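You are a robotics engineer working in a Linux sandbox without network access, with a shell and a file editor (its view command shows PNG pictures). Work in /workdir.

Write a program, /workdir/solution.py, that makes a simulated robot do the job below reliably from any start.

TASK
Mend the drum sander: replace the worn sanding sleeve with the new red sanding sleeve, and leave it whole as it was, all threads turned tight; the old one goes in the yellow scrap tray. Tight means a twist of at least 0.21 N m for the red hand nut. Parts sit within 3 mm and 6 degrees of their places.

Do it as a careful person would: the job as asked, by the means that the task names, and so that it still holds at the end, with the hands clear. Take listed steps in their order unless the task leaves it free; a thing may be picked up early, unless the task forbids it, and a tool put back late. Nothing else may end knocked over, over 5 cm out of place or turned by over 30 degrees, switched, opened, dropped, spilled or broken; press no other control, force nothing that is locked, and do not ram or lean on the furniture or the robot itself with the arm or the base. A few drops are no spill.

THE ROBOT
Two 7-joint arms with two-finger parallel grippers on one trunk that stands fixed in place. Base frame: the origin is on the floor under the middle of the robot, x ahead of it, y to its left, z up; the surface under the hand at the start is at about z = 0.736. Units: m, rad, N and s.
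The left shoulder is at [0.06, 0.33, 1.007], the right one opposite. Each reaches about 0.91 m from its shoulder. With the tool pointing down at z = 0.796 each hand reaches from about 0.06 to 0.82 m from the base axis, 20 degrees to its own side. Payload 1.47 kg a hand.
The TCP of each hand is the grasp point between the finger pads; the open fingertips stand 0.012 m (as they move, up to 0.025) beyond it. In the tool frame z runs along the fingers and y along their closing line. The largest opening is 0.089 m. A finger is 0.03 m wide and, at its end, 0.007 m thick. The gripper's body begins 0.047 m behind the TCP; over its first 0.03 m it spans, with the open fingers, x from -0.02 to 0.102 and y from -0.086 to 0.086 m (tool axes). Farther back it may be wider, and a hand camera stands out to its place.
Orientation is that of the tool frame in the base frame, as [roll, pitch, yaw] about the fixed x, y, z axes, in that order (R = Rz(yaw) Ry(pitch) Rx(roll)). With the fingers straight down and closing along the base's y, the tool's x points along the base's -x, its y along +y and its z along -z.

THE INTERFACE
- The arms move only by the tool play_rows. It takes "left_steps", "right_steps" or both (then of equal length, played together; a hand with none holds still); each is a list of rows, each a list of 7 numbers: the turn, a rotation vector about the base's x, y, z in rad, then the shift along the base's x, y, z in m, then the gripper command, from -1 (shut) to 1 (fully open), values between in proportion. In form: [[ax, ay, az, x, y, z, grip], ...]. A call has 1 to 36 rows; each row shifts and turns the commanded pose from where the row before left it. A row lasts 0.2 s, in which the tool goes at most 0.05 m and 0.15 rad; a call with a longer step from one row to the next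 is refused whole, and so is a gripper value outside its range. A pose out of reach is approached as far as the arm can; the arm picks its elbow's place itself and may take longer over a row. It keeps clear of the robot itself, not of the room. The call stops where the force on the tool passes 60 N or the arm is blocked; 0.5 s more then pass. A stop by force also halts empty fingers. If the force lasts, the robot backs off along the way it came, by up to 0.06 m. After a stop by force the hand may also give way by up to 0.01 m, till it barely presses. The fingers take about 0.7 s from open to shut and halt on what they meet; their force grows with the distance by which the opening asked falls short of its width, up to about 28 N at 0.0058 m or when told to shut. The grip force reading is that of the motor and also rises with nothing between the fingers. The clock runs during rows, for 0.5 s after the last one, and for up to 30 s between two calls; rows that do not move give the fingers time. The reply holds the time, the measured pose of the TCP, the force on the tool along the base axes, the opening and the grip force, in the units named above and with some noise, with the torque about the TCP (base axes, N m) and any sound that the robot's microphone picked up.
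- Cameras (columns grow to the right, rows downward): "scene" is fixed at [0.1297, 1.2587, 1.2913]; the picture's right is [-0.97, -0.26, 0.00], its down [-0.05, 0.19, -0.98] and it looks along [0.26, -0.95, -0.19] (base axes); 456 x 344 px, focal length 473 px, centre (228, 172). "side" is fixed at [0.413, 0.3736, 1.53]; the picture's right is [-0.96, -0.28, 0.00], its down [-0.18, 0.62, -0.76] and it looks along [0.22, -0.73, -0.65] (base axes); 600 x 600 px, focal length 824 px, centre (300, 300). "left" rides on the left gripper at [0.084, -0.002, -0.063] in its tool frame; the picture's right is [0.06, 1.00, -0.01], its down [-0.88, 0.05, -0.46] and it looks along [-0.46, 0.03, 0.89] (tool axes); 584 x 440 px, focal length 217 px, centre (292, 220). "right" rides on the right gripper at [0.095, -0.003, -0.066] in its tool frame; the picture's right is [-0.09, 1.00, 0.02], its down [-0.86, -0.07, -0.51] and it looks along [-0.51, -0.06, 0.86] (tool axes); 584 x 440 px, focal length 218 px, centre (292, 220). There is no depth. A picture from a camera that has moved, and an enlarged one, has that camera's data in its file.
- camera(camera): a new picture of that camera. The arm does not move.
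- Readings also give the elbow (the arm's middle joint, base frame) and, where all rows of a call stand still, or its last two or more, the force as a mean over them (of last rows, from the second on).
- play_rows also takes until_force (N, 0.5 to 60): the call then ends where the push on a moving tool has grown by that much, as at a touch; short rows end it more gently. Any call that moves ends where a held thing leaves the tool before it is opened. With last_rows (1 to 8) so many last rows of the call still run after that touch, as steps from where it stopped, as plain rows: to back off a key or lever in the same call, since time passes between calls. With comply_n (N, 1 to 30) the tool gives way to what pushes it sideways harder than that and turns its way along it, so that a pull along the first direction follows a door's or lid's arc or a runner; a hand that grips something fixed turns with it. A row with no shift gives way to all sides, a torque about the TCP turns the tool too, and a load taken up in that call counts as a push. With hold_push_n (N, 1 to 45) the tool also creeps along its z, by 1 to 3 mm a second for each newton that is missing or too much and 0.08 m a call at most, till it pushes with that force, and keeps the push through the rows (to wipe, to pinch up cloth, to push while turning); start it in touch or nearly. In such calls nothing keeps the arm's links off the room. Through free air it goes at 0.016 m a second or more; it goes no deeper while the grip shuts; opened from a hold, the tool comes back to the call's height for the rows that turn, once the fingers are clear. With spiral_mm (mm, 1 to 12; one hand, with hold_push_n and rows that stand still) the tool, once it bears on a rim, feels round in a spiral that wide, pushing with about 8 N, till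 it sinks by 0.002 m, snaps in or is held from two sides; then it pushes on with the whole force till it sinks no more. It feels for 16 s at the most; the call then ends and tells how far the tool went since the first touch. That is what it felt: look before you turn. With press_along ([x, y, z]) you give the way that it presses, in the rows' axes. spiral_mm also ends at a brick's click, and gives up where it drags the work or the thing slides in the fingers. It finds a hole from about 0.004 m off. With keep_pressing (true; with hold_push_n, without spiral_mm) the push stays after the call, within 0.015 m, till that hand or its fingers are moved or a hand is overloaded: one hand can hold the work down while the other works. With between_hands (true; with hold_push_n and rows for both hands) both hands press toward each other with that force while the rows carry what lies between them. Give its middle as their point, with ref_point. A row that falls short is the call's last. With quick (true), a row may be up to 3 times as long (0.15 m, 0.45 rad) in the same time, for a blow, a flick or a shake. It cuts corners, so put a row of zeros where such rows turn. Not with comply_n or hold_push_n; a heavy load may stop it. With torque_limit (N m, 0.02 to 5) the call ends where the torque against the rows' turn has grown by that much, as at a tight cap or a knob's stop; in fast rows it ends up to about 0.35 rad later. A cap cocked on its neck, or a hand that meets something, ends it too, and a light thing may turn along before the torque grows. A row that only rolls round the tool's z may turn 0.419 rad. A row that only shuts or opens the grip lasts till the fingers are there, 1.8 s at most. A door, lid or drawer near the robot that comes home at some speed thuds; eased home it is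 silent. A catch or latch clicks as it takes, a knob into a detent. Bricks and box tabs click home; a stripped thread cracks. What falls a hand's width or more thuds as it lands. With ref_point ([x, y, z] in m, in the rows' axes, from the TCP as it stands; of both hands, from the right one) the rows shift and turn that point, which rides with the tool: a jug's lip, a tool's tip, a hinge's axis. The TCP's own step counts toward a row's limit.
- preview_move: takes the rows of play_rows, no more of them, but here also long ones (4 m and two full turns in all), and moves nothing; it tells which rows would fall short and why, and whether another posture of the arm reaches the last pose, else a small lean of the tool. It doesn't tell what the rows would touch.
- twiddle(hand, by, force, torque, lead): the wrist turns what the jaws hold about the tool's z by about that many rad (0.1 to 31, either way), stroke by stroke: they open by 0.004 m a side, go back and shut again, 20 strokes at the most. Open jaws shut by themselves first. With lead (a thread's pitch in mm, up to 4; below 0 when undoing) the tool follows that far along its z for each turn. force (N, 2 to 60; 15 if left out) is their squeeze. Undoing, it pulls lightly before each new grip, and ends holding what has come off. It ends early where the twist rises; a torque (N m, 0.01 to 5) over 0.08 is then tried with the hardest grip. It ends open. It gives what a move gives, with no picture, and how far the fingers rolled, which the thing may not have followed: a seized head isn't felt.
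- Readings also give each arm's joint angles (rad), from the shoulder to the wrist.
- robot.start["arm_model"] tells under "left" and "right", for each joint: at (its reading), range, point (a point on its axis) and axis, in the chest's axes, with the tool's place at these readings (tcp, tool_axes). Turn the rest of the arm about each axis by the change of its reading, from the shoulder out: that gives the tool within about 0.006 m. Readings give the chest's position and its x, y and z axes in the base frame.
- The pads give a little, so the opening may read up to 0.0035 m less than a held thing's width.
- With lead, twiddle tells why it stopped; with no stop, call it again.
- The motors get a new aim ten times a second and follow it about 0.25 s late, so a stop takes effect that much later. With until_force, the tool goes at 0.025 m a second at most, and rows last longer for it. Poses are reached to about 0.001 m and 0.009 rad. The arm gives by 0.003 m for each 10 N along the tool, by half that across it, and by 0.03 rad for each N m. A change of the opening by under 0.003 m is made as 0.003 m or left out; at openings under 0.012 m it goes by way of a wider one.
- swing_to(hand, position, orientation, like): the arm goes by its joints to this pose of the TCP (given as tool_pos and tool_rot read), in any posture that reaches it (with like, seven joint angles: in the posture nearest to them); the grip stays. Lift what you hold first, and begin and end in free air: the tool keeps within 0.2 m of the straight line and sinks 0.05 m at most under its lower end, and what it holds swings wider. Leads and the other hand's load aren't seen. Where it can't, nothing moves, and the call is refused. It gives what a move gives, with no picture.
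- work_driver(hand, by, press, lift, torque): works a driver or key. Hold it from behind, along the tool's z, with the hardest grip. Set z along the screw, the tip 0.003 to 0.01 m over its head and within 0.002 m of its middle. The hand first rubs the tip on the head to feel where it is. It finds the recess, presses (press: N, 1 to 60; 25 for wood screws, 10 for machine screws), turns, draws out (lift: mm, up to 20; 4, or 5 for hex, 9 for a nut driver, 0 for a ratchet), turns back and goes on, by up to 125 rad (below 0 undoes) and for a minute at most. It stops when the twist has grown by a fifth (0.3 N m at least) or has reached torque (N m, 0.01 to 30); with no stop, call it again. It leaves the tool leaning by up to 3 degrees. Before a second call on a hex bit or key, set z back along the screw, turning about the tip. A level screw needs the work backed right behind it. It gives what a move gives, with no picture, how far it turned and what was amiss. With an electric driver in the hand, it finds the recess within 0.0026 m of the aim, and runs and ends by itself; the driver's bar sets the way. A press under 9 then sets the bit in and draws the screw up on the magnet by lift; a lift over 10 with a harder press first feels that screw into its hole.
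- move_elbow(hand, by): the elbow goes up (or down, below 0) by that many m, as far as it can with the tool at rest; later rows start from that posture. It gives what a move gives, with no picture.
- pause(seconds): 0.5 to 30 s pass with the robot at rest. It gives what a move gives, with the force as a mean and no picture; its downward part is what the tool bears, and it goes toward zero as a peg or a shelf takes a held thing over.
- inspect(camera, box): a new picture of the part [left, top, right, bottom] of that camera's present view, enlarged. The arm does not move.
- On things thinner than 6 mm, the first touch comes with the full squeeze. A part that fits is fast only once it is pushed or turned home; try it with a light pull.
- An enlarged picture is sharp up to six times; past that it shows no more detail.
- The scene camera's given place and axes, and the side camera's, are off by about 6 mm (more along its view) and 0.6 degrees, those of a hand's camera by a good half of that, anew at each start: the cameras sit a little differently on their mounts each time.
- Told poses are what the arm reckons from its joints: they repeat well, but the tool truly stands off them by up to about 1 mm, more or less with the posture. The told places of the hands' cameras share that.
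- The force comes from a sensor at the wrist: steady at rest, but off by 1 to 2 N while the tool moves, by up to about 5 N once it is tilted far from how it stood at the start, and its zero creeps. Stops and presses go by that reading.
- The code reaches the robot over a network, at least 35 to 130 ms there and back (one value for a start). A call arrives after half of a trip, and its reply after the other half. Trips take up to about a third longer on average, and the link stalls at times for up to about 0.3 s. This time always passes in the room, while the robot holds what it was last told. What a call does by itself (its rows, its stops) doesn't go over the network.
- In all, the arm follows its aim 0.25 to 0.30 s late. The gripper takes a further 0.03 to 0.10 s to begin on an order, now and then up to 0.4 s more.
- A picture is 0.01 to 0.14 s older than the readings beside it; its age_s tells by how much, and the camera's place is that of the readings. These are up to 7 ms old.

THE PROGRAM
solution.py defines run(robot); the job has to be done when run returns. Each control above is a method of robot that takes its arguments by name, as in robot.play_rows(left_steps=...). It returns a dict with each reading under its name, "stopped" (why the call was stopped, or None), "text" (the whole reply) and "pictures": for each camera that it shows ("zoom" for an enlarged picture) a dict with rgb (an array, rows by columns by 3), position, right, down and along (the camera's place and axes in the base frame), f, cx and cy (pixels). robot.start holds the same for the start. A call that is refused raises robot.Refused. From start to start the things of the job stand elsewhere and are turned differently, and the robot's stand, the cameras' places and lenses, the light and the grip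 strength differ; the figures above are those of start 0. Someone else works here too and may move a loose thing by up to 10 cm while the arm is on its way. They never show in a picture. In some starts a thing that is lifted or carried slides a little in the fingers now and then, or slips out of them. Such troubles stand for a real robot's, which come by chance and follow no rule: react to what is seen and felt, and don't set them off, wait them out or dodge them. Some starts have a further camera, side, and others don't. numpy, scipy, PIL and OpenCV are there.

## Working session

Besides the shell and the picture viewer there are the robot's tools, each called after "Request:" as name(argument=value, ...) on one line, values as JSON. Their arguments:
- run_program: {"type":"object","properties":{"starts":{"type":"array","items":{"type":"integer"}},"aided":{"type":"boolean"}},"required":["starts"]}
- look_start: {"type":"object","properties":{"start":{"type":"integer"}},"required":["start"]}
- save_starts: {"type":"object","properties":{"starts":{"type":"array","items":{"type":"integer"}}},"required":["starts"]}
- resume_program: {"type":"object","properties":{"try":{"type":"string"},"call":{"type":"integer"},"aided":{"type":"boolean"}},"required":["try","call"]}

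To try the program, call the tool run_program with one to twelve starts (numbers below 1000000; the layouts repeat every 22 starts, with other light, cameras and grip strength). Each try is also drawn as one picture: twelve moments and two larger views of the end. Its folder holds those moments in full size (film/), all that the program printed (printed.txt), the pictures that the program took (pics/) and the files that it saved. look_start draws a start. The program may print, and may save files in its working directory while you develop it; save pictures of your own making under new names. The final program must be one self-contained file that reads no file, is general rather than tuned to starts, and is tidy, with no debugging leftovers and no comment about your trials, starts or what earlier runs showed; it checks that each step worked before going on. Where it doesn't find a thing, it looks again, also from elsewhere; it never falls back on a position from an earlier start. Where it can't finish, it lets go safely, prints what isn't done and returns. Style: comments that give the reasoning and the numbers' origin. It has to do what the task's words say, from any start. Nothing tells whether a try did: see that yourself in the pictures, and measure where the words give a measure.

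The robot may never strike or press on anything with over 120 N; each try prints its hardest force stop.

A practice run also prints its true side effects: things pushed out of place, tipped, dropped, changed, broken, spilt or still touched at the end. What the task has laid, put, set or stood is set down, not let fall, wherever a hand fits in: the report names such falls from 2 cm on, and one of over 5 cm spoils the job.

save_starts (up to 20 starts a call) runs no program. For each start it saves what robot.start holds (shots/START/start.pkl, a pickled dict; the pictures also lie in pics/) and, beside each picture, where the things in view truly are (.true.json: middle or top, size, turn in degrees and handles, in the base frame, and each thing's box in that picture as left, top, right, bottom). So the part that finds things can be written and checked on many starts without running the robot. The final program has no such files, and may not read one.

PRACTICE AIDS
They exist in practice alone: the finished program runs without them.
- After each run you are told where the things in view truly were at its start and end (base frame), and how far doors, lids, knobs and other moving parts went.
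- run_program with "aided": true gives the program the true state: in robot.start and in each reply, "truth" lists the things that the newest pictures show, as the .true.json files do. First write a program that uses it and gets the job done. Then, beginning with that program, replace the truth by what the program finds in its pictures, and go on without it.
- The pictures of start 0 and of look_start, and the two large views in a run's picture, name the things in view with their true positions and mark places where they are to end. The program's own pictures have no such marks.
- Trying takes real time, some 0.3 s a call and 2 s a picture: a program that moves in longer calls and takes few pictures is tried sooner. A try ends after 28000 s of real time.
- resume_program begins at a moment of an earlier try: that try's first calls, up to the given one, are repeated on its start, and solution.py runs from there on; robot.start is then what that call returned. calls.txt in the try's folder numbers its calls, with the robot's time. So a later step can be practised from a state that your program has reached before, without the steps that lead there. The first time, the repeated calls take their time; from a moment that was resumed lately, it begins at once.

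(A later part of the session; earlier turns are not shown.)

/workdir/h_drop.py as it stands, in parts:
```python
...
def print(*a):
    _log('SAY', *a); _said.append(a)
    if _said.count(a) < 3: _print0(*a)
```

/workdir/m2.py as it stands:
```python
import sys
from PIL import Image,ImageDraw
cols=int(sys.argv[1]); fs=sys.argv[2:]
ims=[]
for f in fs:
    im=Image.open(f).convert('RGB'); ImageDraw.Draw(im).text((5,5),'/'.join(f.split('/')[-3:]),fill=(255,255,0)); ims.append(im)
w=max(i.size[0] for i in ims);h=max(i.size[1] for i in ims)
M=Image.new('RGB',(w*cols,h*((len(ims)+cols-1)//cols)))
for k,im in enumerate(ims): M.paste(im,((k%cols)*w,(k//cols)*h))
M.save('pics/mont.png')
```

```bash
cd /workdir && cat src/c_vision.py src/d_bench.py src/f_plan.py
```

```text
# -------------------------------------------------------------------- vision

# Hue and half its spread in degrees, least and most saturation and least
# brightness, all with the grey table taken as white.
COLOURS = {"red": (2, 22, 0.36, 1, 0), "yellow": (47, 13, 0.45, 1, 0),
           "blue": (220, 35, 0.3, 1, 0), "table": (0, 180, 0, 0.25, 0.4)}


class View:
    """A picture of the hand camera, with the hand as it then stood."""

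    def __init__(self, picture, tool, opening):
        self.rgb, self.focal = picture["rgb"], picture["f"]
        self.centre = np.array([picture["cx"], picture["cy"]]) - 0.5
        self.size = np.array(self.rgb.shape[1::-1])
        self.told = Pose(np.array(picture["position"]),
                         np.c_[picture["right"], picture["down"], picture["along"]])
        self.camera, self.tool, self.opening = self.told, tool, opening
        self.white = None
        self._fields = {}

    def calibrate(self, error):
        """Allow for the camera's shift and turn on its bracket (tool axes)."""
        self.camera = Pose(self.told.pos + self.tool.rot @ error[:3],
                           turn(self.tool.rot @ error[3:]) @ self.told.rot)

    def project(self, points):
        own = self.camera.to_own(points)
        return self.centre + self.focal * own[..., :2] / np.maximum(own[..., 2:], MM)

    def rays(self, pixels):
        own = np.c_[(pixels - self.centre) / self.focal, np.ones(len(pixels))]
        return unit(own) @ self.camera.rot.T

    def pixel_size(self, point):
        return max(self.camera.to_own(point)[2], 0.02) / self.focal

    def sees(self, points, others=()):
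        pixels = self.project(points)
        seen = np.all((pixels > 2) & (pixels < self.size - 3), axis=1)
        if self.opening is not None:
            seen &= ~fingers_hide(self.tool.to_own(points), self.tool.to_own(self.camera.pos),
                                  self.opening)
        for other in others:
            seen &= ~other.hides(points, self.camera.pos)
        return seen

    def sample(self, image, pixels):
        column, row = np.moveaxis(np.clip(np.rint(pixels), 0, self.size - 1).astype(int), -1, 0)
        return image[row, column]

    def is_colour(self, colour, points):
        if colour not in self._fields:
            image = cv2.GaussianBlur((self.rgb / self.white + 0.02).astype(np.float32), (0, 0), 0.8)
            hue, saturation, value = cv2.split(cv2.cvtColor(image, cv2.COLOR_RGB2HSV))
            middle, spread, least, most, darkest = COLOURS[colour]
            self._fields[colour] = ((abs((hue - middle + 180) % 360 - 180) <= spread)
                                    & (saturation >= least) & (saturation <= most)
                                    & (value >= darkest))
        return self.sample(self._fields[colour], self.project(points))

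    def edge_field(self, blur):
        """Edge strength, and the same squashed to 0..1, as complex pictures.

        The squared gradient of each colour is summed, so that the phase is
        twice the edge's direction whichever side is brighter.  Logarithms
        make an edge in the hand's shadow count as much as one in the light.
        Steel may differ from the table in hue alone, so for the squashed
        picture brightness and two hues are each set against their own grain.
        """
        if blur not in self._fields:
            image = cv2.GaussianBlur(np.log(self.rgb.astype(np.float32) + 15), (0, 0), blur)
            slope = np.gradient(image, axis=1) + 1j * np.gradient(image, axis=0)
            mixed = slope @ np.float32([[1, 1, 1], [1, 0, -2], [1, -1, 1]])
            mixed /= np.median(abs(mixed), axis=(0, 1)) + 1e-5
            energy = (abs(mixed) ** 2).sum(axis=2)
            self._fields[blur] = ((slope ** 2).sum(axis=2),
                                  (mixed ** 2).sum(axis=2) / (energy + 2 * np.median(energy) + 1e-5))
        return self._fields[blur]

    def outline(self, part, others=(), spacing=1.5):
        """The part's visible edge points (own frame, mm), their places in
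        the base frame and their normals in the picture (complex)."""
        own, tangents = part.edges(self.camera.pos, spacing)
        points = part.pose.to_base(own * part.mm)
        along = unit(self.project(part.pose.to_base((own + 0.1 * tangents) * part.mm))
                     - self.project(points))
        seen = self.sees(points, others)
        return own[seen], points[seen], (along[:, 1] - 1j * along[:, 0])[seen]

    def blur_for(self, part, size):
        """The blur in pixels that is about so large at the part."""
        return max(0.8, round(2 * size / self.pixel_size(part.middle)) / 2)

    def match(self, part, shifts=((0, 0, 0),), others=(), spacing=1.5):
        """How well the part's edges, at each shift, run along the picture's:
        1 if all do, about 0 by chance."""
        _, points, normals = self.outline(part, others, spacing)
        field = self.edge_field(self.blur_for(part, 0.5 * MM))[1]
        found = self.sample(field, self.project(points + np.asarray(shifts)[:, None]))
        # Less than 10 cm of edge in sight is too little to be sure of a part.
        return (found * np.conj(normals) ** 2).real.sum(axis=1) / max(len(points), 100 / spacing)

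    def nearest_edges(self, part, points, normals, reach):
        """Pixels along each normal to the strongest edge, and its weight."""
        blur = self.blur_for(part, 0.2 * MM)
        reach = max(2.0, reach / self.pixel_size(part.middle))
        steps = np.linspace(-reach, reach, 41)
        spots = (self.project(points) @ [1, 1j])[:, None] + normals[:, None] * steps
        strength, sureness = (
            (ndimage.map_coordinates(field, [spots.imag, spots.real], order=1)
             * np.conj(normals[:, None]) ** 2).real for field in self.edge_field(blur))
        strength = np.sqrt(np.maximum(strength, 0))
        peak = strength == ndimage.maximum_filter1d(strength, 5, axis=1)
        peak[:, [0, -1]] = False
        best = (peak * np.sqrt(strength) * (1 - 0.6 * (steps / reach) ** 2)).argmax(axis=1)
        rows = np.arange(len(points))
        return steps[best], np.maximum(sureness[rows, best], 0) * peak[rows, best]


def ranked(guesses, views, shifts, others=(), spacing=1.5):
    """Each guess at the shift where it matches best, the best of them first."""
    scores = np.array([sum(view.match(guess, shifts, others, spacing) for view in views)
                       for guess in guesses])
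    return [guesses[k].at(guesses[k].pose.shifted(shifts[scores[k].argmax()]))
            for k in np.argsort(-scores.max(axis=1))]


def best_guess(guesses, views, shifts, others=()):
    if not guesses:
        raise Trouble("nothing of the right colour is in sight")
    return ranked(guesses, views, shifts, others)[0]


def fit(part, views, slack, others=()):
    """Lay the part's edges on those of the pictures.

    slack tells how far off the guess may be: shift and turn along the base
    axes, then scale.  Returns the fitted part and its match.
    """
    slack = np.asarray(slack, float)

    def changed(amounts):
        change = amounts * slack
        return part.at(part.pose.turned(change[3:6], part.middle).shifted(change[:3]),
                       part.scale + change[6])

    amounts = np.zeros(7)
    for reach in np.array([2.5, 2.0, 1.5, 1.2, 1.0, 0.8, 0.8]) * MM:
        matrix, vector = np.eye(7), -amounts
        now = changed(amounts)
        nudged = [changed(amounts + 0.01 * step) for step in np.eye(7)]
        for view in views:
            own, points, normals = view.outline(now, others)
            if len(own) < 10:
                continue
            offsets, weights = view.nearest_edges(now, points, normals, reach)
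            moves = [view.project(other.pose.to_base(own * other.mm)) - view.project(points)
                     for other in nudged]
            slopes = (np.array(moves) @ [1, 1j] * np.conj(normals)).real / 0.01
            noise = max(0.5, 0.4 * reach / view.pixel_size(now.middle))
            weights = weights / (noise ** 2 + offsets ** 2)
            matrix = matrix + (slopes * weights) @ slopes.T
            vector = vector + slopes @ (weights * offsets)
        amounts = amounts + np.linalg.solve(matrix, vector)
    fitted = changed(amounts)
    return fitted, np.mean([view.match(fitted, others=others)[0] for view in views])


def grid(reach, step, axes=((1, 0, 0), (0, 1, 0))):
    """Shifts that fill a square spanned by two axes."""
    ticks = np.arange(-int(reach / step), int(reach / step) + 1) * step
    return np.stack(np.meshgrid(ticks, ticks), axis=-1).reshape(-1, 2) @ np.asarray(axes, float)


def ray_gaps(one, other, pixels, other_pixels):
    """By how much matched rays miss each other, and their two lengths."""
    rays, other_rays = one.rays(pixels), other.rays(other_pixels)
    normal = np.cross(rays, other_rays)
    size = length(normal) + 1e-9
    base = other.camera.pos - one.camera.pos
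    ranges = [(np.cross(base, r) * normal).sum(1) / size ** 2 for r in (other_rays, rays)]
    return normal @ base / size, np.array(ranges)


def sight_fingertips(view):
    """Where the middle of the open fingertips is (tool frame), and where the
    told place of the camera makes it seem to be."""
    tool, tips = view.tool, fingertip(view.opening) * UP
    fingers = Fingers("fingers", [Ring(view.opening / 2 / MM, 0, 0, 0)], 1.0, Pose(tool.to_base(tips), tool.rot))
    view.calibrate(np.zeros(6))
    view.opening = None  # so that they do not hide themselves
    guesses = [fingers.at(fingers.pose.shifted(depth * MM * view.camera.rot[:, 2])) for depth in range(-18, 19, 2)]
    found, match = fit(best_guess(guesses, [view], grid(0.012, MM, view.camera.rot.T[:2])), [view],
                       [0.005] * 3 + [0.005] * 3 + [0])
    if match < 0.7:
        raise Trouble("the fingers do not show well enough to calibrate the camera")
    return tips, tool.to_own(found.pose.pos)


def bracket_error(views, finger_view):
    """The camera's true shift and turn on its bracket.

    Its told place is some 3 mm off, more than the fits allow.  From the true
    place, the fingertips are seen where they are, and the rays to one feature
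    from any two poses of the hand meet.
    """
    tips, seeming = sight_fingertips(finger_view)
    place = finger_view.tool.to_own(finger_view.told.pos)
    sift = cv2.SIFT_create(1500, contrastThreshold=0.02, enable_precise_upscale=True)
    features, pairs = [], []
    for view in views:
        view.calibrate(np.zeros(6))
        keys, words = sift.detectAndCompute(cv2.cvtColor(view.rgb, cv2.COLOR_RGB2GRAY), None)
        if len(keys) < 10:
            continue
        pixels = np.array([key.pt for key in keys])
        for other, other_pixels, other_words in features:
            matches = np.array([(best.queryIdx, best.trainIdx) for best, second
                                in cv2.BFMatcher().knnMatch(words, other_words, k=2)
                                if best.distance < 0.75 * second.distance], int).reshape(-1, 2)
            here, there = pixels[matches[:, 0]], other_pixels[matches[:, 1]]
            gaps, ranges = ray_gaps(view, other, here, there)
            # Features that keep their pixel are on the fingers.
            good = ((abs(gaps) < 0.015) & (ranges.min(axis=0) > 0.15) & (ranges.max(axis=0) < 0.7)
                    & (length(here - there) > 3))
            if good.sum() > 3:
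                pairs.append(((view, other, here[good], there[good]),
                              length(ranges.T[good]) / view.focal))
        features.append((view, pixels, words))
    if len(pairs) < len(views):
        raise Trouble("the pictures show too little to calibrate the camera")

    def error_for(vector):
        return np.r_[tips - turn(vector) @ (seeming - place) - place, vector]

    def misses(vector):
        for view in views:
            view.calibrate(error_for(vector))
        return np.concatenate([ray_gaps(*pair)[0] / pixel for pair, pixel in pairs])

    vector = np.zeros(3)
    for loss, pixels in (("soft_l1", 0.5), ("cauchy", 0.3)):
        vector = optimize.least_squares(misses, vector, loss=loss, f_scale=pixels, x_scale=0.003).x
    return error_for(vector)


def colour_share(views, colour, points, least_views=1, others=()):
    """For each point, the share of the views that show the colour there;
    NaN where too few views see the point."""
    flat = points.reshape(-1, 3)
    seen = np.array([view.sees(flat, others) for view in views])
    hits = (seen & [view.is_colour(colour, flat) for view in views]).sum(axis=0)
    count = seen.sum(axis=0)
    return (hits / np.where(count >= least_views, count, np.nan)).reshape(points.shape[:-1])


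def disc_mean(image, radius):
    """The mean over a disc (radius in cells) round each cell."""
    ticks = np.arange(-int(radius), int(radius) + 1)
    disc = np.hypot(*np.meshgrid(ticks, ticks)) <= radius
    return cv2.filter2D(np.nan_to_num(image.astype(float)), -1, disc / disc.sum())


def peaks(score, least):
    """The cells where a score is highest in its neighbourhood, best first."""
    cells = np.argwhere((score == ndimage.maximum_filter(score, 9)) & (score > least))
    return sorted(map(tuple, cells), key=lambda cell: -score[cell])


def find_square(views, colour, near, reach, halves, others=()):
    """The level square that holds the most of a colour and the least of
    anything else, and by what share of its area the colour wins."""
    step = 0.0025
    ticks = np.arange(-int((reach + 0.1) / step), int((reach + 0.1) / step) + 1) * step
    points = near + np.stack(np.broadcast_arrays(ticks[:, None], ticks, 0), axis=-1)
    votes = np.nan_to_num(2 * colour_share(views, colour, points, others=others) - 1)
    ticks = ticks[abs(ticks) < 0.1]
    options = []
    for yaw in np.arange(0, 90, 3) * DEG:
        turned = (ticks[:, None] + 1j * ticks) * np.exp(-1j * yaw)
        for half in halves:
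            inside = np.maximum(abs(turned.real), abs(turned.imag)) < half
            score = cv2.filter2D(votes, -1, inside * 1.0, borderType=cv2.BORDER_CONSTANT)
            score[length(points - near) > reach + MM] = -np.inf
            cell = np.unravel_index(score.argmax(), score.shape)
            options.append((score[cell], Square(points[cell], yaw, half), score[cell] / inside.sum()))
    return max(options, key=lambda option: option[0])[1:]


def change(before, after, points, others):
    """How much each point's colour differs between two pictures from one
    place (0 to 1); NaN where the others or the fingers hide it."""
    seen = after.sees(points.reshape(-1, 3), others).reshape(points.shape[:-1])
    old, new = (view.sample(np.log(cv2.GaussianBlur(view.rgb + np.float32(15), (0, 0), 1.2)),
                            view.project(points)) for view in (before, after))
    # The arm's shadow is soft and wide, and so drops out with the local mean.
    shift = (new - old) * seen[..., None]
< truncated lines 299-324 >
... np.float32)

    def matched(image):
        return cv2.remap(image, column - disparity, row, cv2.INTER_LINEAR)

    def smooth(image):
        return cv2.GaussianBlur(image, (0, 0), 3)

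    # The matcher also fills in plain faces by guess: keep only the pixels
    # whose texture truly agrees.
    left, right = (grey - smooth(grey) for grey in (images[0].mean(2), matched(images[1]).mean(2)))
    agreement = smooth(left * right) / np.sqrt((smooth(left ** 2) + 0.3) * (smooth(right ** 2) + 0.3))
    good = (disparity > 3) & (valid[0] & matched(valid[1]) > 0) & (agreement > 0.6)
    rays = np.c_[column[good] - centre[0], row[good] - centre[1], np.full(good.sum(), focal)]
    return one.camera.pos + (rays * (length(base) / disparity[good])[:, None]) @ axes.T


# ----------------------------------------------------------------- the bench

class Bench:
    """The table's height, and how high things stand on each cell of it."""

    CELL = 0.01
    CORNER = np.array([-0.2, -1.0])
    SHAPE = (140, 160)
    TALLEST = 30  # cells; what no ray has passed is taken to be this high

    def __init__(self, pairs):
        clouds = [stereo_points(*pair) for pair in pairs]
        levels = np.concatenate([cloud[cloud[:, 0] > 0.35, 2] for cloud in clouds])
        counts, bins = np.histogram(levels, np.arange(0.6, 0.9, 0.004))
        if counts.max() < 5000:
            raise Trouble("the table is not in sight")
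        self.table = np.median(levels[abs(levels - bins[counts.argmax()] - 0.002) < 0.008])

        hits = [self._count(cloud) for cloud in clouds]
        agreed = sum(ndimage.maximum_filter(hit, 3) >= 3 for hit in hits) >= 2
        solid = agreed & (sum(hits) >= 5)
        # Plain faces give no points, so free room is proved instead: the air
        # is clear wherever the camera has looked through it at a surface.
        passes = 0
        for (view, _), cloud in zip(pairs, clouds):
            sure = ndimage.map_coordinates(solid, self._cells(cloud).T, order=0)
            cloud = cloud[sure | (abs(cloud[:, 2] - self.table) < 0.008)][::2]
            for share in np.arange(0, 0.65, 0.012):
                passes = passes + self._count(cloud + share * (view.camera.pos - cloud))
        layers = np.arange(self.TALLEST + 1)
        carved = ndimage.median_filter(np.where(passes >= 3, layers, self.TALLEST).min(axis=2), 3)
        self.heights = np.maximum(carved, (solid * layers).max(axis=2))

        # The robot's black stand is as high as the table, so colour counts too.
        views = {view for pair in pairs for view in pair}
        flat = ndimage.binary_closing(solid[..., 0], iterations=2)
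        flat &= colour_share(views, "table", self.points(0.0)) > 0.4
        labels, _ = ndimage.label(ndimage.binary_opening(flat, iterations=2))
        self.bare = labels == np.bincount(labels[labels > 0]).argmax()
        top = np.argwhere(self.bare)
        self.top = self._hull(top)
        # Few rays pass the table's rim, or the strip next to the robot that
        # the hand hides: there only what was seen counts.
        rim = ~ndimage.binary_erosion(self.top, iterations=3) | (self.points(0.0)[..., 0] < 0.32)
        self.heights[rim] = (solid * layers).max(axis=2)[rim]
        # Walls may stand along the table's back and right end.  Toward the
        # robot and to the left the room is open; the slants allow for a table
        # turned by 12 degrees.
        room = self._hull(np.vstack([top, top + [-70, 15], top + [-12, 60], top + [-82, 75]]))
        self.heights[~room] = 3 * self.TALLEST
        self._distance = None

    def _cells(self, points):
        return (points - np.r_[self.CORNER, self.table]) / self.CELL

    def _count(self, points):
        shape = self.SHAPE + (self.TALLEST + 1,)
        cells = np.rint(self._cells(points)).astype(int)
        cells = cells[np.all((cells >= 0) & (cells < shape), axis=1)]
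        return np.bincount(np.ravel_multi_index(cells.T, shape),
                           minlength=np.prod(shape)).reshape(shape)

    def _hull(self, cells):
        corners = cv2.convexHull(cells[:, ::-1].astype(np.int32))
        return cv2.fillConvexPoly(np.zeros(self.SHAPE, np.uint8), corners, 1) > 0

    def points(self, height, split=1):
        """The cells, each split so many times, at a height over the table."""
        cells = np.moveaxis(np.indices(np.multiply(self.SHAPE, split)), 0, -1)
        return np.insert(self.CORNER + cells * self.CELL / split, 2, self.table + height, axis=-1)

    def forget(self, middle, radius, height):
        """Take a thing out of the map that is kept track of by itself."""
        inside = length(self.points(0.0)[..., :2] - middle[:2]) < radius
        self.heights[inside & (self.heights * self.CELL < height)] = 0
        self._distance = None

    def shun(self, middle):
        """Lay nothing more down at this place."""
        self.bare &= length(self.points(0.0)[..., :2] - middle[:2]) > 0.03

    def bare_radius(self):
        """For each cell, how far bare table reaches round it."""
        bare = ndimage.binary_closing(self.bare) & (self.heights <= 1)
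        return ndimage.distance_transform_edt(bare) * self.CELL

    def distance(self, points):
        """From each point to the nearest thing that stands on the table."""
        if self._distance is None:
            heights = np.where(self.heights > 1, self.heights, -1)
            air = np.arange(3 * self.TALLEST) > heights[..., None]
            self._distance = (ndimage.distance_transform_edt(air) - 0.5) * self.CELL
        return ndimage.map_coordinates(self._distance, np.moveaxis(self._cells(points), -1, 0),
                                       order=1, mode="nearest")


# ------------------------------------------------------------ keeping clear

class Planner:
    """Picks postures and ways that keep hand and arm clear of everything.

    Things that are not in the bench's map are passed in as posts.
    """

    WANTED = 0.035  # more room than this earns nothing
    NEAREST = 0.22  # at a smaller x the hand would meet the robot's trunk

    def __init__(self, arm, camera, bench):
        self.arm, self.chain, self.camera, self.bench = arm, arm.chain, camera, bench

    def _hand_balls(self, opening, load):
        """Balls (x, y, z, radius; tool frame) round fingers, palm, camera and load."""
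        half = opening / 2
        balls = [(0, 0, -0.16, 0.05), (0, 0, -0.205, 0.05), (0, 0, -0.25, 0.055),
                 (-0.045, 0, -0.11, 0.03), (0.055, 0, -0.105, 0.018),
                 (*(self.camera.place + [0.006, 0, -0.01]), 0.03)]
        for side in (1, -1):
            balls += [(x, side * (half + 0.005), z, 0.011)
                      for x in (-0.008, 0.008) for z in (0.012, -0.008)]
            balls += [(0, side * (half + 0.018), -0.035, 0.018), (0, side * 0.025, -0.078, 0.03),
                      (0, side * (half + 0.022), -0.06, 0.02), (0, side * 0.015, -0.115, 0.042)]
        if load:
            rim = [load.radius * np.r_[np.cos(angle), np.sin(angle)] for angle in np.arange(10) * 36 * DEG]
            balls += [(*self.arm.tool.to_own(load.pose.to_base([x, y, z])), 0.003)
                      for x, y in rim + [(0, 0)] for z in (0, load.height)]
        return np.array(balls)

    def room(self, postures, opening, posts, load=None):
        """The least free room round hand and forearm in each posture."""
        tools, points, axes = self.chain.unfold(postures)
        hand = self._hand_balls(opening, load)
        # The elbow's housing stands out 0.125 m along its axis.
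        links = [points[:, 3] + across * axes[:, 3] for across in (-0.065, 0.065)]
        links += [points[:, 5] - back * axes[:, 4] + across * axes[:, 5]
                  for back in (0, 0.08, 0.16) for across in (-0.03, 0.03)]
        links += [points[:, 5] - 0.25 * axes[:, 4] + across * axes[:, 3] for across in (-0.05, 0.05)]
        middles = np.concatenate([tools.pos[:, None] + hand[:, :3] @ np.swapaxes(tools.rot, 1, 2),
                                  np.stack(links, axis=1)], axis=1)
        radii = np.r_[hand[:, 3], [0.06] * len(links)]
        room = self.bench.distance(middles)
        for post in posts:
            beyond = np.maximum(middles[..., 2] - post.top, post.foot - middles[..., 2]).clip(0)
            near = beyond < radii + self.WANTED
            beside = (length(middles[near, :2] - [post.x, post.y]) - post.radius).clip(0)
            room[near] = np.minimum(room[near], np.hypot(beside, beyond[near]))
        # Only the fingers are meant to come down to the table.
        floor = middles[..., 2] - self.bench.table + np.where(radii > 0.012, 0.015, np.inf)
        room = np.minimum(room, floor) - radii
        # Where the fingers have to be tight, the rest should still keep clear.
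        return room.min(axis=1) + (room[:, radii > 0.012].min(axis=1) - 0.004).clip(None, 0)

    def _slide(self, postures, starts, shifts):
        """The postures along straight shifts of the tool, and which ways are sound."""
        trail, sound = [postures], True
        for share in np.linspace(0, 1, 9)[1:]:
            postures, fine = self.chain.follow(postures, starts.shifted(share * shifts))
            sound = sound & fine
            trail.append(postures)
        return np.array(trail), sound

    def rate(self, tools, lift, opening, posts):
        """How well each tool pose (columns) can be reached from lift above it
        in several postures (rows): the room left, so under 0 is bad, and the
        posture to have up there."""
        tools, merits, tops = stacked(tools), [], []
        solutions = [self.chain.solve(tools, swing) for swing in (0.0, 0.7, -0.7, 1.4, -1.4)]
        solutions.append(self.chain.follow(np.tile(self.arm.joints, (len(tools.pos), 1)), tools, rounds=25))
        for postures, solved in solutions:
            trail, sound = self._slide(postures, tools, lift * UP)
            room = np.min([self.room(step, opening, posts) for step in trail[::4]], axis=0)
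            # Much joint motion over so short a way means a singular posture,
            # and a twisted upper arm or forearm is awkward to come out of.
            unrest = abs(np.diff(trail, axis=0)).sum(axis=0).max(axis=1)
            awkward = 3 * (unrest - 0.5).clip(0) + 0.8 * abs(postures[:, 2]) + 1.5 * (abs(trail[-1, :, 4]) - 0.5).clip(0)
            sound &= solved & (spare_reach(tools.shifted(lift * UP)) > 0.004)
            sound &= tools.pos[:, 0] > self.NEAREST
            merits.append(np.where(sound, np.minimum(room, self.WANTED) - 0.005 * awkward, -1.0))
            tops.append(trail[-1])
        return np.array(merits), np.array(tops)

    def merits(self, *case):
        return self.rate(*case)[0].max(axis=0)

    @staticmethod
    def _raised(tool, height, inward):
        """The pose at a height, drawn toward the shoulder as far as needed."""
        toward = unit((SHOULDER - tool.pos) * [1, 1, 0])
        least = min(spare_reach(tool), 0.015)
        tool = tool.shifted(max(0, height - tool.pos[2]) * UP + inward * toward)
        for _ in range(30):
            if spare_reach(tool) >= least:
                break
            tool = tool.shifted(0.005 * toward)
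        return tool

    def _split(self, firsts, lasts, pieces):
        """Postures that cut swings into pieces that end on the straight way,
        which of the swings are sound, and how far the hand nods in a piece."""
        ends = [self.chain.unfold(postures)[0] for postures in (firsts, lasts)]
        stops, nods, sound = [firsts], [], True
        for left in range(pieces, 0, -1):
            stop, fine = self.chain.follow(stops[-1] + (lasts - stops[-1]) / left,
                                           between(*ends, len(stops) / pieces), rounds=10)
            ups = [self.chain.unfold(postures)[0].rot[:, 2] for postures in np.linspace(stops[-1], stop, 5)]
            nods.append(length(ups - unit(np.linspace(ups[0], ups[-1], 5))))
            stops.append(stop)
            sound = sound & fine
        return np.array(stops), sound, np.max(nods, axis=(0, 1))

    def _best_way(self, goal, posture, posts, load, least_height, pieces):
        """The shortest roomy way: its cost (infinite if there is none), the
        poses between which to swing, and the postures to swing into."""
        arm, table = self.arm, self.bench.table
        posts = posts + [Post(0, 0, 0, table + 0.01, np.inf)]
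        ways = [(self._raised(arm.aim, height, first), self._raised(goal, height, second))
                for height in table + np.arange(least_height, 0.45, 0.03)
                for first, second in ((0, 0), (0.08, 0), (0, 0.08), (0.08, 0.08), (0.16, 0.16))]
        (up, up_sound), (down, down_sound) = (
            self._slide(np.tile(joints, (len(ways), 1)), end, stacked(vias).pos - end.pos)
            for joints, end, vias in zip((arm.joints, posture), (arm.aim, goal), zip(*ways)))
        stops, sound, nod = self._split(up[-1], down[-1], pieces)
        across = [np.linspace(one, other, 40 // pieces) for one, other in zip(stops, stops[1:])]
        trail = np.concatenate([up, *across, down[::-1]])
        room = self.room(trail.reshape(-1, 7), arm.opening, posts, load).reshape(trail.shape[:2])
        path = self.chain.unfold(trail.reshape(-1, 7))[0].pos.reshape(len(trail), -1, 3)
        steps = length(np.diff(path, axis=0)) + 0.05 * abs(np.diff(trail, axis=0)).max(axis=2)
        tight = (1 - np.minimum(room[1:], room[:-1]) / self.WANTED).clip(0)
        # A way may be as tight as its ends are, but no tighter.  The robot
        # refuses a swing that sags by 0.05 m or tilts a load by a few degrees.
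        heights = path[len(up):-len(down), :, 2]
        sound &= up_sound & down_sound & (room.min(axis=0) > min(room[0, 0], room[-1, 0], 0.009) - 0.003)
        sound &= path[..., 0].min(axis=0) > min(self.NEAREST, arm.tool.pos[0] - 0.01)
        sound &= heights.min(axis=0) > heights[[0, -1]].min(axis=0) - 0.035
        if load:
            sound &= (nod < 3 * DEG) & (abs(np.diff(stops[..., 2], axis=0)).max(axis=0) < 0.9)
        costs = np.where(sound, (steps * (1 + 40 * tight ** 2)).sum(axis=0) + 0.02 * pieces, np.inf)
        best = costs.argmin()
        return costs[best], ways[best], stops[1:, best]

    def travel(self, goal, posture, posts, load=None):
        """Go up, swing over and go down; tells whether there was a way."""
        for least_height in (0.12, 0.25, 0.35):
            cost, ends, stops = min((self._best_way(goal, posture, posts, load, least_height, pieces)
                                     for pieces in ((1, 4) if load else (1,))), key=lambda way: way[0])
            if np.isinf(cost):
                break
            if length(ends[0].pos - self.arm.aim.pos) > MM:
                self.arm.go(ends[0])
            if all(self.arm.swing(between(*ends, (k + 1) / len(stops)), stop) for k, stop in enumerate(stops)):
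                self.arm.go(goal)
                return True
        return False
```

```bash
cd /workdir && ls runs/019_start110/pics | grep png | sort -n | awk -F_ '$1>=285 && $1<=345' | tr '\n' ' '; D=runs/019_start110/pics; python3 m2.py 3 $D/299_zoom.png $D/304_zoom.png $D/323_zoom.png $D/326_zoom.png $D/330_zoom.png $D/333_zoom.png; cat runs/019_start110/printed.txt | head
```

```text
288_zoom.png 292_zoom.png 299_zoom.png 304_zoom.png 323_zoom.png 326_zoom.png 330_zoom.png 333_zoom.png 337_right.png 340_right.png 343_right.png flange: it slipped out of the fingers; trying again
flange: the fingers met something on the way down; trying again
flange: the fingers met something on the way down; trying again
flange: the fingers met something on the way down; trying again
flange: it is not where it was; trying again
flange: it is not where it was; trying again
flange: it is not where it was; trying again
flange: it is not where it was; trying again
flange: it is not where it was; trying again
flange: the fingers met something on the way down; trying again
```

View /workdir/pics/mont.png

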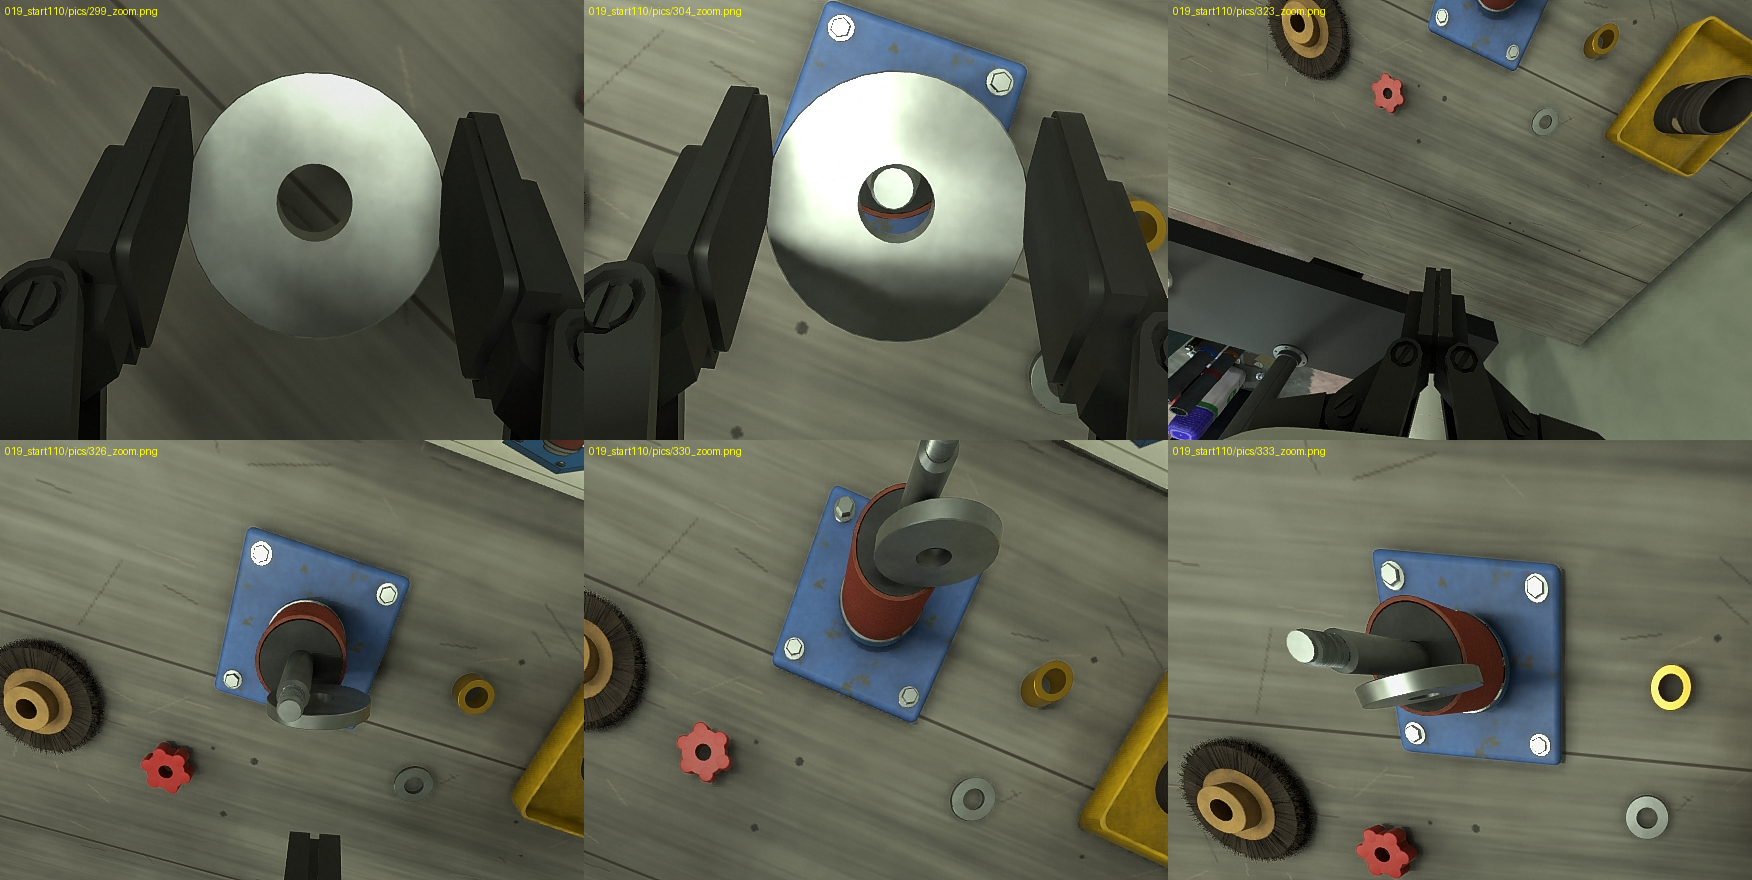

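```bash
cd /workdir && cp solution.py final_019.py && cp -r src src_019
cat > solution.py <<'E'
import numpy as np
def run(robot):
    s = robot.start
    print(s['right_tool_pos'], s['right_tool_rot'], s['right_gripper_width'], s['right_grasp_force'], s['right_contact_force'], s.get('stopped'))
    def look():
        r = robot.inspect(camera='right', box=[170, 130, 420, 320])
        print([(t['name'], t.get('centre'), t.get('tilt')) for t in r['truth'] if 'flange' in t['name'] or 'drum' in t['name']])
    look()
    for k in range(8):
        r = robot.play_rows(right_steps=[[0,0,0,0,0,-0.004,-1]], until_force=5)
        print(r['right_tool_pos'], r['right_contact_force'], r['right_gripper_width'], r['right_grasp_force'], r['stopped'])
        look()
E
```

```text
(no output)
```

Request:
resume_program(try="019_start110", call=270, aided=true)

```text
start 110: the program ran to its end; ended at 495 s after 17 calls; force stops 0; side effects: sp flange1 is still touched; picture: runs/020_start110/film.png
truly, at the start (base frame, m): steel flange middle [0.677, -0.186, 0.762], turned -91.0 degrees; steel flange middle [0.677, -0.186, 0.829], turned -91.0 degrees; small brush wheel middle [0.677, -0.186, 0.87], turned -91.0 degrees; thick washer middle [0.677, -0.186, 0.889], turned -91.0 degrees; red sanding sleeve middle [0.508, -0.223, 0.766], turned -110.0 degrees; red hand nut middle [0.677, -0.186, 0.907], turned -129.0 degrees; worn sanding sleeve middle [0.677, -0.186, 0.795], turned -91.0 degrees; yellow scrap tray top [0.651, -0.458, 0.74], turned -93.0 degrees; short silver stud middle [0.63, 0.258, 0.752], turned -91.0 degrees
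truly, at the end (base frame, m): steel flange middle [0.677, -0.186, 0.762], turned -92.0 degrees; rubber drum middle [0.677, -0.186, 0.796], turned -92.0 degrees; steel flange middle [0.676, -0.186, 0.889], turned -91.0 degrees; brass spacer middle [0.672, -0.32, 0.746], turned -104.0 degrees; small brush wheel middle [0.571, 0.01, 0.753], turned -71.0 degrees; thick washer middle [0.582, -0.31, 0.739], turned -102.0 degrees; red sanding sleeve middle [0.677, -0.186, 0.795], turned -111.0 degrees; red hand nut middle [0.541, -0.1, 0.747], turned -154.0 degrees; worn sanding sleeve middle [0.65, -0.458, 0.77], turned -116.0 degrees; yellow scrap tray top [0.651, -0.458, 0.74], turned -93.0 degrees; leaflet middle [0.902, -0.324, 0.867], turned -92.0 degrees; yellow scrap tray middle [0.651, -0.458, 0.751], turned -93.0 degrees
[0.6741, -0.1867, 0.944] [3.138, -0.679, 0.235] 0.0556 27.9 [-0.7, -0.8, -0.9] None
[('steel flange', [0.677, -0.186, 0.762], 0), ('rubber drum', [0.677, -0.186, 0.796], 0), ('steel flange', [0.676, -0.187, 0.921], 0)]
[0.6742, -0.1868, 0.9404] [-0.5, -0.8, -0.9] 0.0556 27.3 None
[('steel flange', [0.677, -0.186, 0.762], 0), ('rubber drum', [0.677, -0.186, 0.796], 0), ('steel flange', [0.677, -0.187, 0.918], 0)]
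[0.6745, -0.1867, 0.9361] [-0.5, -0.4, -0.5] 0.0556 28.0 None
[('steel flange', [0.677, -0.186, 0.762], 0), ('rubber drum', [0.677, -0.186, 0.796], 0), ('steel flange', [0.677, -0.187, 0.913], 0)]
[0.6736, -0.1865, 0.9326] [-0.4, -0.4, -0.9] 0.0556 28.1 None
[('steel flange', [0.677, -0.186, 0.762], 0), ('rubber drum', [0.677, -0.186, 0.796], 0), ('steel flange', [0.676, -0.186, 0.909], 0)]
[0.674, -0.1862, 0.9283] [-0.9, -0.8, -0.7] 0.0556 28.5 None
[('steel flange', [0.677, -0.186, 0.762], 0), ('rubber drum', [0.677, -0.186, 0.796], 0), ('steel flange', [0.676, -0.186, 0.906], 0)]
[0.6743, -0.1863, 0.924] [-0.6, -0.5, -0.5] 0.0556 27.8 None
[('steel flange', [0.677, -0.186, 0.762], 0), ('rubber drum', [0.677, -0.186, 0.796], 0), ('steel flange', [0.677, -0.186, 0.901], 0)]
[0.6746, -0.1861, 0.9203] [-0.6, -0.7, -0.9] 0.0556 27.9 None
[('steel flange', [0.677, -0.186, 0.762], 0), ('rubber drum', [0.677, -0.186, 0.796], 0), ('steel flange', [0.677, -0.186, 0.897], 0)]
[0.6746, -0.186, 0.9167] [-0.1, -0.4, -0.5] 0.0556 27.5 None
[('steel flange', [0.677, -0.186, 0.762], 0), ('rubber drum', [0.677, -0.186, 0.796], 0), ('steel flange', [0.677, -0.186, 0.894], 0)]
[0.6741, -0.1856, 0.9121] [-0.6, -0.7, -0.8] 0.0556 28.0 None
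[('steel flange', [0.677, -0.186, 0.762], 0), ('rubber drum', [0.677, -0.186, 0.796], 0), ('steel flange', [0.676, -0.186, 0.889], 0)]
```

```bash
cd /workdir && cat > solution.py <<'E'
import numpy as np
def run(robot):
    s = robot.start
    print(s['right_tool_pos'], s['right_tool_rot'], s['right_gripper_width'], s['right_grasp_force'], s['right_contact_force'], s.get('stopped'))
    print([l[:200] for l in s['text'].split('\n') if not l.startswith(('left', 'right_', 'chest', 'truth'))])
    r = robot.inspect(camera='right', box=[150, 100, 440, 330])
    print([(t['name'], t.get('centre'), t.get('tilt')) for t in r['truth'] if 'flange' in t['name'] or 'drum' in t['name']])
E
```

```text
(no output)
```

Request:
resume_program(try="019_start110", call=271, aided=true)

```text
start 110: the program ran to its end; ended at 493 s after 1 calls; force stops 0; side effects: sp flange1 is still touched; picture: runs/021_start110/film.png
truly, at the start (base frame, m): steel flange middle [0.677, -0.186, 0.762], turned -91.0 degrees; steel flange middle [0.677, -0.186, 0.829], turned -91.0 degrees; small brush wheel middle [0.677, -0.186, 0.87], turned -91.0 degrees; thick washer middle [0.677, -0.186, 0.889], turned -91.0 degrees; red sanding sleeve middle [0.508, -0.223, 0.766], turned -110.0 degrees; red hand nut middle [0.677, -0.186, 0.907], turned -129.0 degrees; worn sanding sleeve middle [0.677, -0.186, 0.795], turned -91.0 degrees; yellow scrap tray top [0.651, -0.458, 0.74], turned -93.0 degrees; short silver stud middle [0.63, 0.258, 0.752], turned -91.0 degrees
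truly, at the end (base frame, m): steel flange middle [0.677, -0.186, 0.762], turned -92.0 degrees; rubber drum middle [0.677, -0.186, 0.796], turned -92.0 degrees; steel flange middle [0.668, -0.188, 0.902], turned -80.0 degrees; brass spacer middle [0.672, -0.32, 0.746], turned -104.0 degrees; small brush wheel middle [0.571, 0.01, 0.753], turned -71.0 degrees; thick washer middle [0.582, -0.31, 0.739], turned -102.0 degrees; red sanding sleeve middle [0.677, -0.186, 0.795], turned -111.0 degrees; red hand nut middle [0.541, -0.1, 0.747], turned -154.0 degrees; worn sanding sleeve middle [0.65, -0.458, 0.77], turned -116.0 degrees; yellow scrap tray top [0.651, -0.458, 0.74], turned -93.0 degrees; leaflet middle [0.902, -0.324, 0.867], turned -92.0 degrees; yellow scrap tray middle [0.651, -0.458, 0.751], turned -93.0 degrees
[0.6735, -0.1867, 0.8558] [-3.141, -0.693, 0.232] 0.0624 1.3 [-5.8, -4.4, 5.6] stopped in row 24 (right hand): the force on the tool changed by as much as was asked; the commanded pose now lies on the row's line, as far along as the tool got
['time: 492.6', "right joints allow a turn about the tool's z of: [4.189, -4.189]", "stopped in row 24 (right hand): the force on the tool changed by as much as was asked; the commanded pose now lies on the row's line, as far along as the tool got"]
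[('steel flange', [0.677, -0.186, 0.762], 0), ('rubber drum', [0.677, -0.186, 0.796], 0), ('steel flange', [0.668, -0.188, 0.903], 79)]
```

```bash
cd /workdir && cat > solution.py <<'E'
import numpy as np
def run(robot):
    def look():
        r = robot.inspect(camera='right', box=[170, 130, 420, 320])
        print([(t['name'], t.get('centre'), t.get('tilt')) for t in r['truth'] if 'flange' in t['name']][1:])
    for n in (5, 3, 3, 3):
        r = robot.play_rows(right_steps=[[0,0,0,0,0,-0.0039,-1]] * n, until_force=5)
        print(r['time'], r['right_tool_pos'], r['right_contact_force'], r['right_gripper_width'], r['right_grasp_force'], r['stopped'])
        look()
E
```

```text
(no output)
```

Request:
resume_program(try="019_start110", call=270, aided=true)

```text
start 110: the program ran to its end; ended at 493 s after 8 calls; force stops 0; side effects: sp flange1 is still touched; picture: runs/022_start110/film.png
truly, at the start (base frame, m): steel flange middle [0.677, -0.186, 0.762], turned -91.0 degrees; steel flange middle [0.677, -0.186, 0.829], turned -91.0 degrees; small brush wheel middle [0.677, -0.186, 0.87], turned -91.0 degrees; thick washer middle [0.677, -0.186, 0.889], turned -91.0 degrees; red sanding sleeve middle [0.508, -0.223, 0.766], turned -110.0 degrees; red hand nut middle [0.677, -0.186, 0.907], turned -129.0 degrees; worn sanding sleeve middle [0.677, -0.186, 0.795], turned -91.0 degrees; yellow scrap tray top [0.651, -0.458, 0.74], turned -93.0 degrees; short silver stud middle [0.63, 0.258, 0.752], turned -91.0 degrees
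truly, at the end (base frame, m): steel flange middle [0.677, -0.186, 0.762], turned -92.0 degrees; rubber drum middle [0.677, -0.186, 0.796], turned -92.0 degrees; steel flange middle [0.677, -0.186, 0.867], turned -91.0 degrees; brass spacer middle [0.672, -0.32, 0.746], turned -104.0 degrees; small brush wheel middle [0.571, 0.01, 0.753], turned -71.0 degrees; thick washer middle [0.582, -0.31, 0.739], turned -102.0 degrees; red sanding sleeve middle [0.677, -0.186, 0.795], turned -111.0 degrees; red hand nut middle [0.541, -0.1, 0.747], turned -154.0 degrees; worn sanding sleeve middle [0.65, -0.458, 0.77], turned -116.0 degrees; yellow scrap tray top [0.651, -0.458, 0.74], turned -93.0 degrees; leaflet middle [0.902, -0.324, 0.867], turned -92.0 degrees; yellow scrap tray middle [0.651, -0.458, 0.751], turned -93.0 degrees
488.5 [0.6741, -0.1863, 0.9246] [-0.5, -0.6, -0.6] 0.0556 27.5 None
[('steel flange', [0.676, -0.186, 0.902], 0)]
489.9 [0.674, -0.1858, 0.9127] [0.7, -0.1, -1.2] 0.0556 28.0 None
[('steel flange', [0.676, -0.186, 0.89], 0)]
491.2 [0.6741, -0.1861, 0.9014] [-0.6, -0.6, -0.5] 0.0556 27.5 None
[('steel flange', [0.677, -0.186, 0.879], 0)]
492.6 [0.6745, -0.1862, 0.8898] [-0.5, -0.5, -0.7] 0.0556 27.4 None
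[('steel flange', [0.677, -0.186, 0.867], 0)]
```

```bash
cd /workdir && sed -i 's/for n in (5, 3, 3, 3)/for n in (14,)/' solution.py
```

```text
(no output)
```

Request:
resume_program(try="019_start110", call=270, aided=true)

```text
start 110: the program ran to its end; ended at 490 s after 2 calls; force stops 0; side effects: sp flange1 is still touched; picture: runs/023_start110/film.png
truly, at the start (base frame, m): steel flange middle [0.677, -0.186, 0.762], turned -91.0 degrees; steel flange middle [0.677, -0.186, 0.829], turned -91.0 degrees; small brush wheel middle [0.677, -0.186, 0.87], turned -91.0 degrees; thick washer middle [0.677, -0.186, 0.889], turned -91.0 degrees; red sanding sleeve middle [0.508, -0.223, 0.766], turned -110.0 degrees; red hand nut middle [0.677, -0.186, 0.907], turned -129.0 degrees; worn sanding sleeve middle [0.677, -0.186, 0.795], turned -91.0 degrees; yellow scrap tray top [0.651, -0.458, 0.74], turned -93.0 degrees; short silver stud middle [0.63, 0.258, 0.752], turned -91.0 degrees
truly, at the end (base frame, m): steel flange middle [0.677, -0.186, 0.762], turned -92.0 degrees; rubber drum middle [0.677, -0.186, 0.796], turned -92.0 degrees; steel flange middle [0.677, -0.186, 0.867], turned -91.0 degrees; brass spacer middle [0.672, -0.32, 0.746], turned -104.0 degrees; small brush wheel middle [0.571, 0.01, 0.753], turned -71.0 degrees; thick washer middle [0.582, -0.31, 0.739], turned -102.0 degrees; red sanding sleeve middle [0.677, -0.186, 0.795], turned -111.0 degrees; red hand nut middle [0.541, -0.1, 0.747], turned -154.0 degrees; worn sanding sleeve middle [0.65, -0.458, 0.77], turned -116.0 degrees; yellow scrap tray top [0.651, -0.458, 0.74], turned -93.0 degrees; leaflet middle [0.902, -0.324, 0.867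], turned -92.0 degrees; yellow scrap tray middle [0.651, -0.458, 0.751], turned -93.0 degrees
490.3 [0.6744, -0.1861, 0.8892] [-0.3, -0.5, -0.3] 0.0556 27.5 None
[('steel flange', [0.677, -0.186, 0.867], 0)]
```

```bash
cd /workdir && sed -i 's/for n in (14,)/for n in (25,)/' solution.py; cat runs/023_start110/calls.txt | tail -4; ls runs/021_start110/film runs/021_start110/pics | tail -20
```

```text
269 485.8 s play_rows
270 486.9 s play_rows
271 490.3 s play_rows
272 490.4 s inspect
runs/021_start110/film:
00_486s.png
01_486s.png
02_486s.png
03_486s.png
04_486s.png
05_486s.png
06_493s.png
07_493s.png
08_493s.png
09_493s.png
10_493s.png
11_493s.png

runs/021_start110/pics:
315_zoom.json
315_zoom.png
```

Request:
resume_program(try="019_start110", call=270, aided=true)

```text
start 110: the program ran to its end; ended at 493 s after 2 calls; force stops 0; side effects: sp flange1 is still touched; picture: runs/024_start110/film.png
truly, at the start (base frame, m): steel flange middle [0.677, -0.186, 0.762], turned -91.0 degrees; steel flange middle [0.677, -0.186, 0.829], turned -91.0 degrees; small brush wheel middle [0.677, -0.186, 0.87], turned -91.0 degrees; thick washer middle [0.677, -0.186, 0.889], turned -91.0 degrees; red sanding sleeve middle [0.508, -0.223, 0.766], turned -110.0 degrees; red hand nut middle [0.677, -0.186, 0.907], turned -129.0 degrees; worn sanding sleeve middle [0.677, -0.186, 0.795], turned -91.0 degrees; yellow scrap tray top [0.651, -0.458, 0.74], turned -93.0 degrees; short silver stud middle [0.63, 0.258, 0.752], turned -91.0 degrees
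truly, at the end (base frame, m): steel flange middle [0.678, -0.186, 0.762], turned -92.0 degrees; rubber drum middle [0.677, -0.186, 0.796], turned -92.0 degrees; steel flange middle [0.677, -0.186, 0.83], turned -91.0 degrees; brass spacer middle [0.672, -0.32, 0.746], turned -104.0 degrees; small brush wheel middle [0.571, 0.01, 0.753], turned -71.0 degrees; thick washer middle [0.582, -0.31, 0.739], turned -102.0 degrees; red sanding sleeve middle [0.678, -0.186, 0.795], turned -111.0 degrees; red hand nut middle [0.541, -0.1, 0.747], turned -154.0 degrees; worn sanding sleeve middle [0.65, -0.458, 0.77], turned -116.0 degrees; yellow scrap tray top [0.651, -0.458, 0.74], turned -93.0 degrees; leaflet middle [0.902, -0.324, 0.867], turned -92.0 degrees; yellow scrap tray middle [0.651, -0.458, 0.751], turned -93.0 degrees
492.7 [0.6752, -0.1857, 0.8522] [-0.6, -0.8, 0.6] 0.0556 27.6 stopped in row 25 (right hand): the force on the tool changed by as much as was asked; the commanded pose now lies on the row's line, as far along as the tool got
[('steel flange', [0.677, -0.186, 0.83], 0)]
```

```bash
cd /workdir && cp final_019.py solution.py
cat t_slip.py; python3 t_slip.py 'runs/01[456]_*' 2>&1 | cut -c1-200 | tail -30; cat sm.sh ln.sh ar.sh ed.py
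```

```text
import glob,re,sys
for d in sorted(glob.glob('runs/'+sys.argv[1])):
    L=open(d+'/log.txt').read().split('\n')
    for i,l in enumerate(L):
        if l.startswith('SAY') and 'slipped' in l and not any('HARNESS drop' in x for x in L[i-8:i]):
            p=[x for x in L[i-4:i] if x.startswith('  #')][-1]; name=l[4:].split(':')[0]
            f=next((x for x in L[i:i+80] if x.startswith('FIT') and 'true tilt' in x and name in x),'')
            m=re.search(r'm[-0-9.]+ \[(.*?)\].*ERR \[(.*?)\] true tilt (\S+)',f)
            pos=[float(x) for x in re.search(r' p \[(.*?)\]',p)[1].split()]
            t=[round(float(a)-float(b)-c) for a,b,c in zip(m[1].split(),m[2].split(),pos)] if m else None
            print(d[5:],name,p.split()[2][-34:],'z%.0f'%pos[2],'landed',t,'tilt',m and m[3])
#!/bin/bash
# sm.sh RUNNUMBER : one summary per start
for d in $(ls -d runs/$1_* | sort -t t -k3 -n); do echo "== $d $(grep ^END $d/log.txt | cut -d' ' -f2-11)"; grep -n "^SAY\|^REFUSED\|leant\|^HARNESS" $d/log.txt | grep -v "The new sleeve is on" | sed 's/; trying again//; s/SAY //' | cut -c1-${2:-150} | head -${3:-8}; done
#!/bin/bash
# ln.sh run fromline toline [width]
sed -n "$2,$3p" runs/$1/log.txt | sed -E 's/ ey-?[0-9.]+//; s/\(right hand\)//; s/; the commanded.*//; s/the force on the tool changed by as much as was asked/TOUCH/; s/ size.*//; s/[a-z_>]+>([a-z_]+>[a-z_]+ )/\1/; s/ Mz [-0-9.]+//; s/  +/ /g' | cut -c1-${4:-170}
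#!/bin/bash
# ar.sh run pattern nth before after : log lines round the nth match
n=$(grep -n "$2" runs/$1/log.txt | sed -n "$3p" | cut -d: -f1); ./ln.sh $1 $((n-$4)) $((n+$5)) ${6:-160} | sed -E 's/ q \[[^]]*\]//' | grep -v "settle>go\|^MERIT 35"
def sub(f,old,new,n=1):
    p='/workdir/src/'+f if not f.startswith('/') else f; s=open(p).read(); assert s.count(old)>=1,('missing',old[:60]); assert n==0 or s.count(old)==n,('count',s.count(old),old[:60]); open(p,'w').write(s.replace(old,new))
def span(f,a,b,new):
    p='/workdir/src/'+f if not f.startswith('/') else f; s=open(p).read(); i=s.index(a); j=s.index(b,i) if b else len(s); open(p,'w').write(s[:i]+new+s[j:])
```

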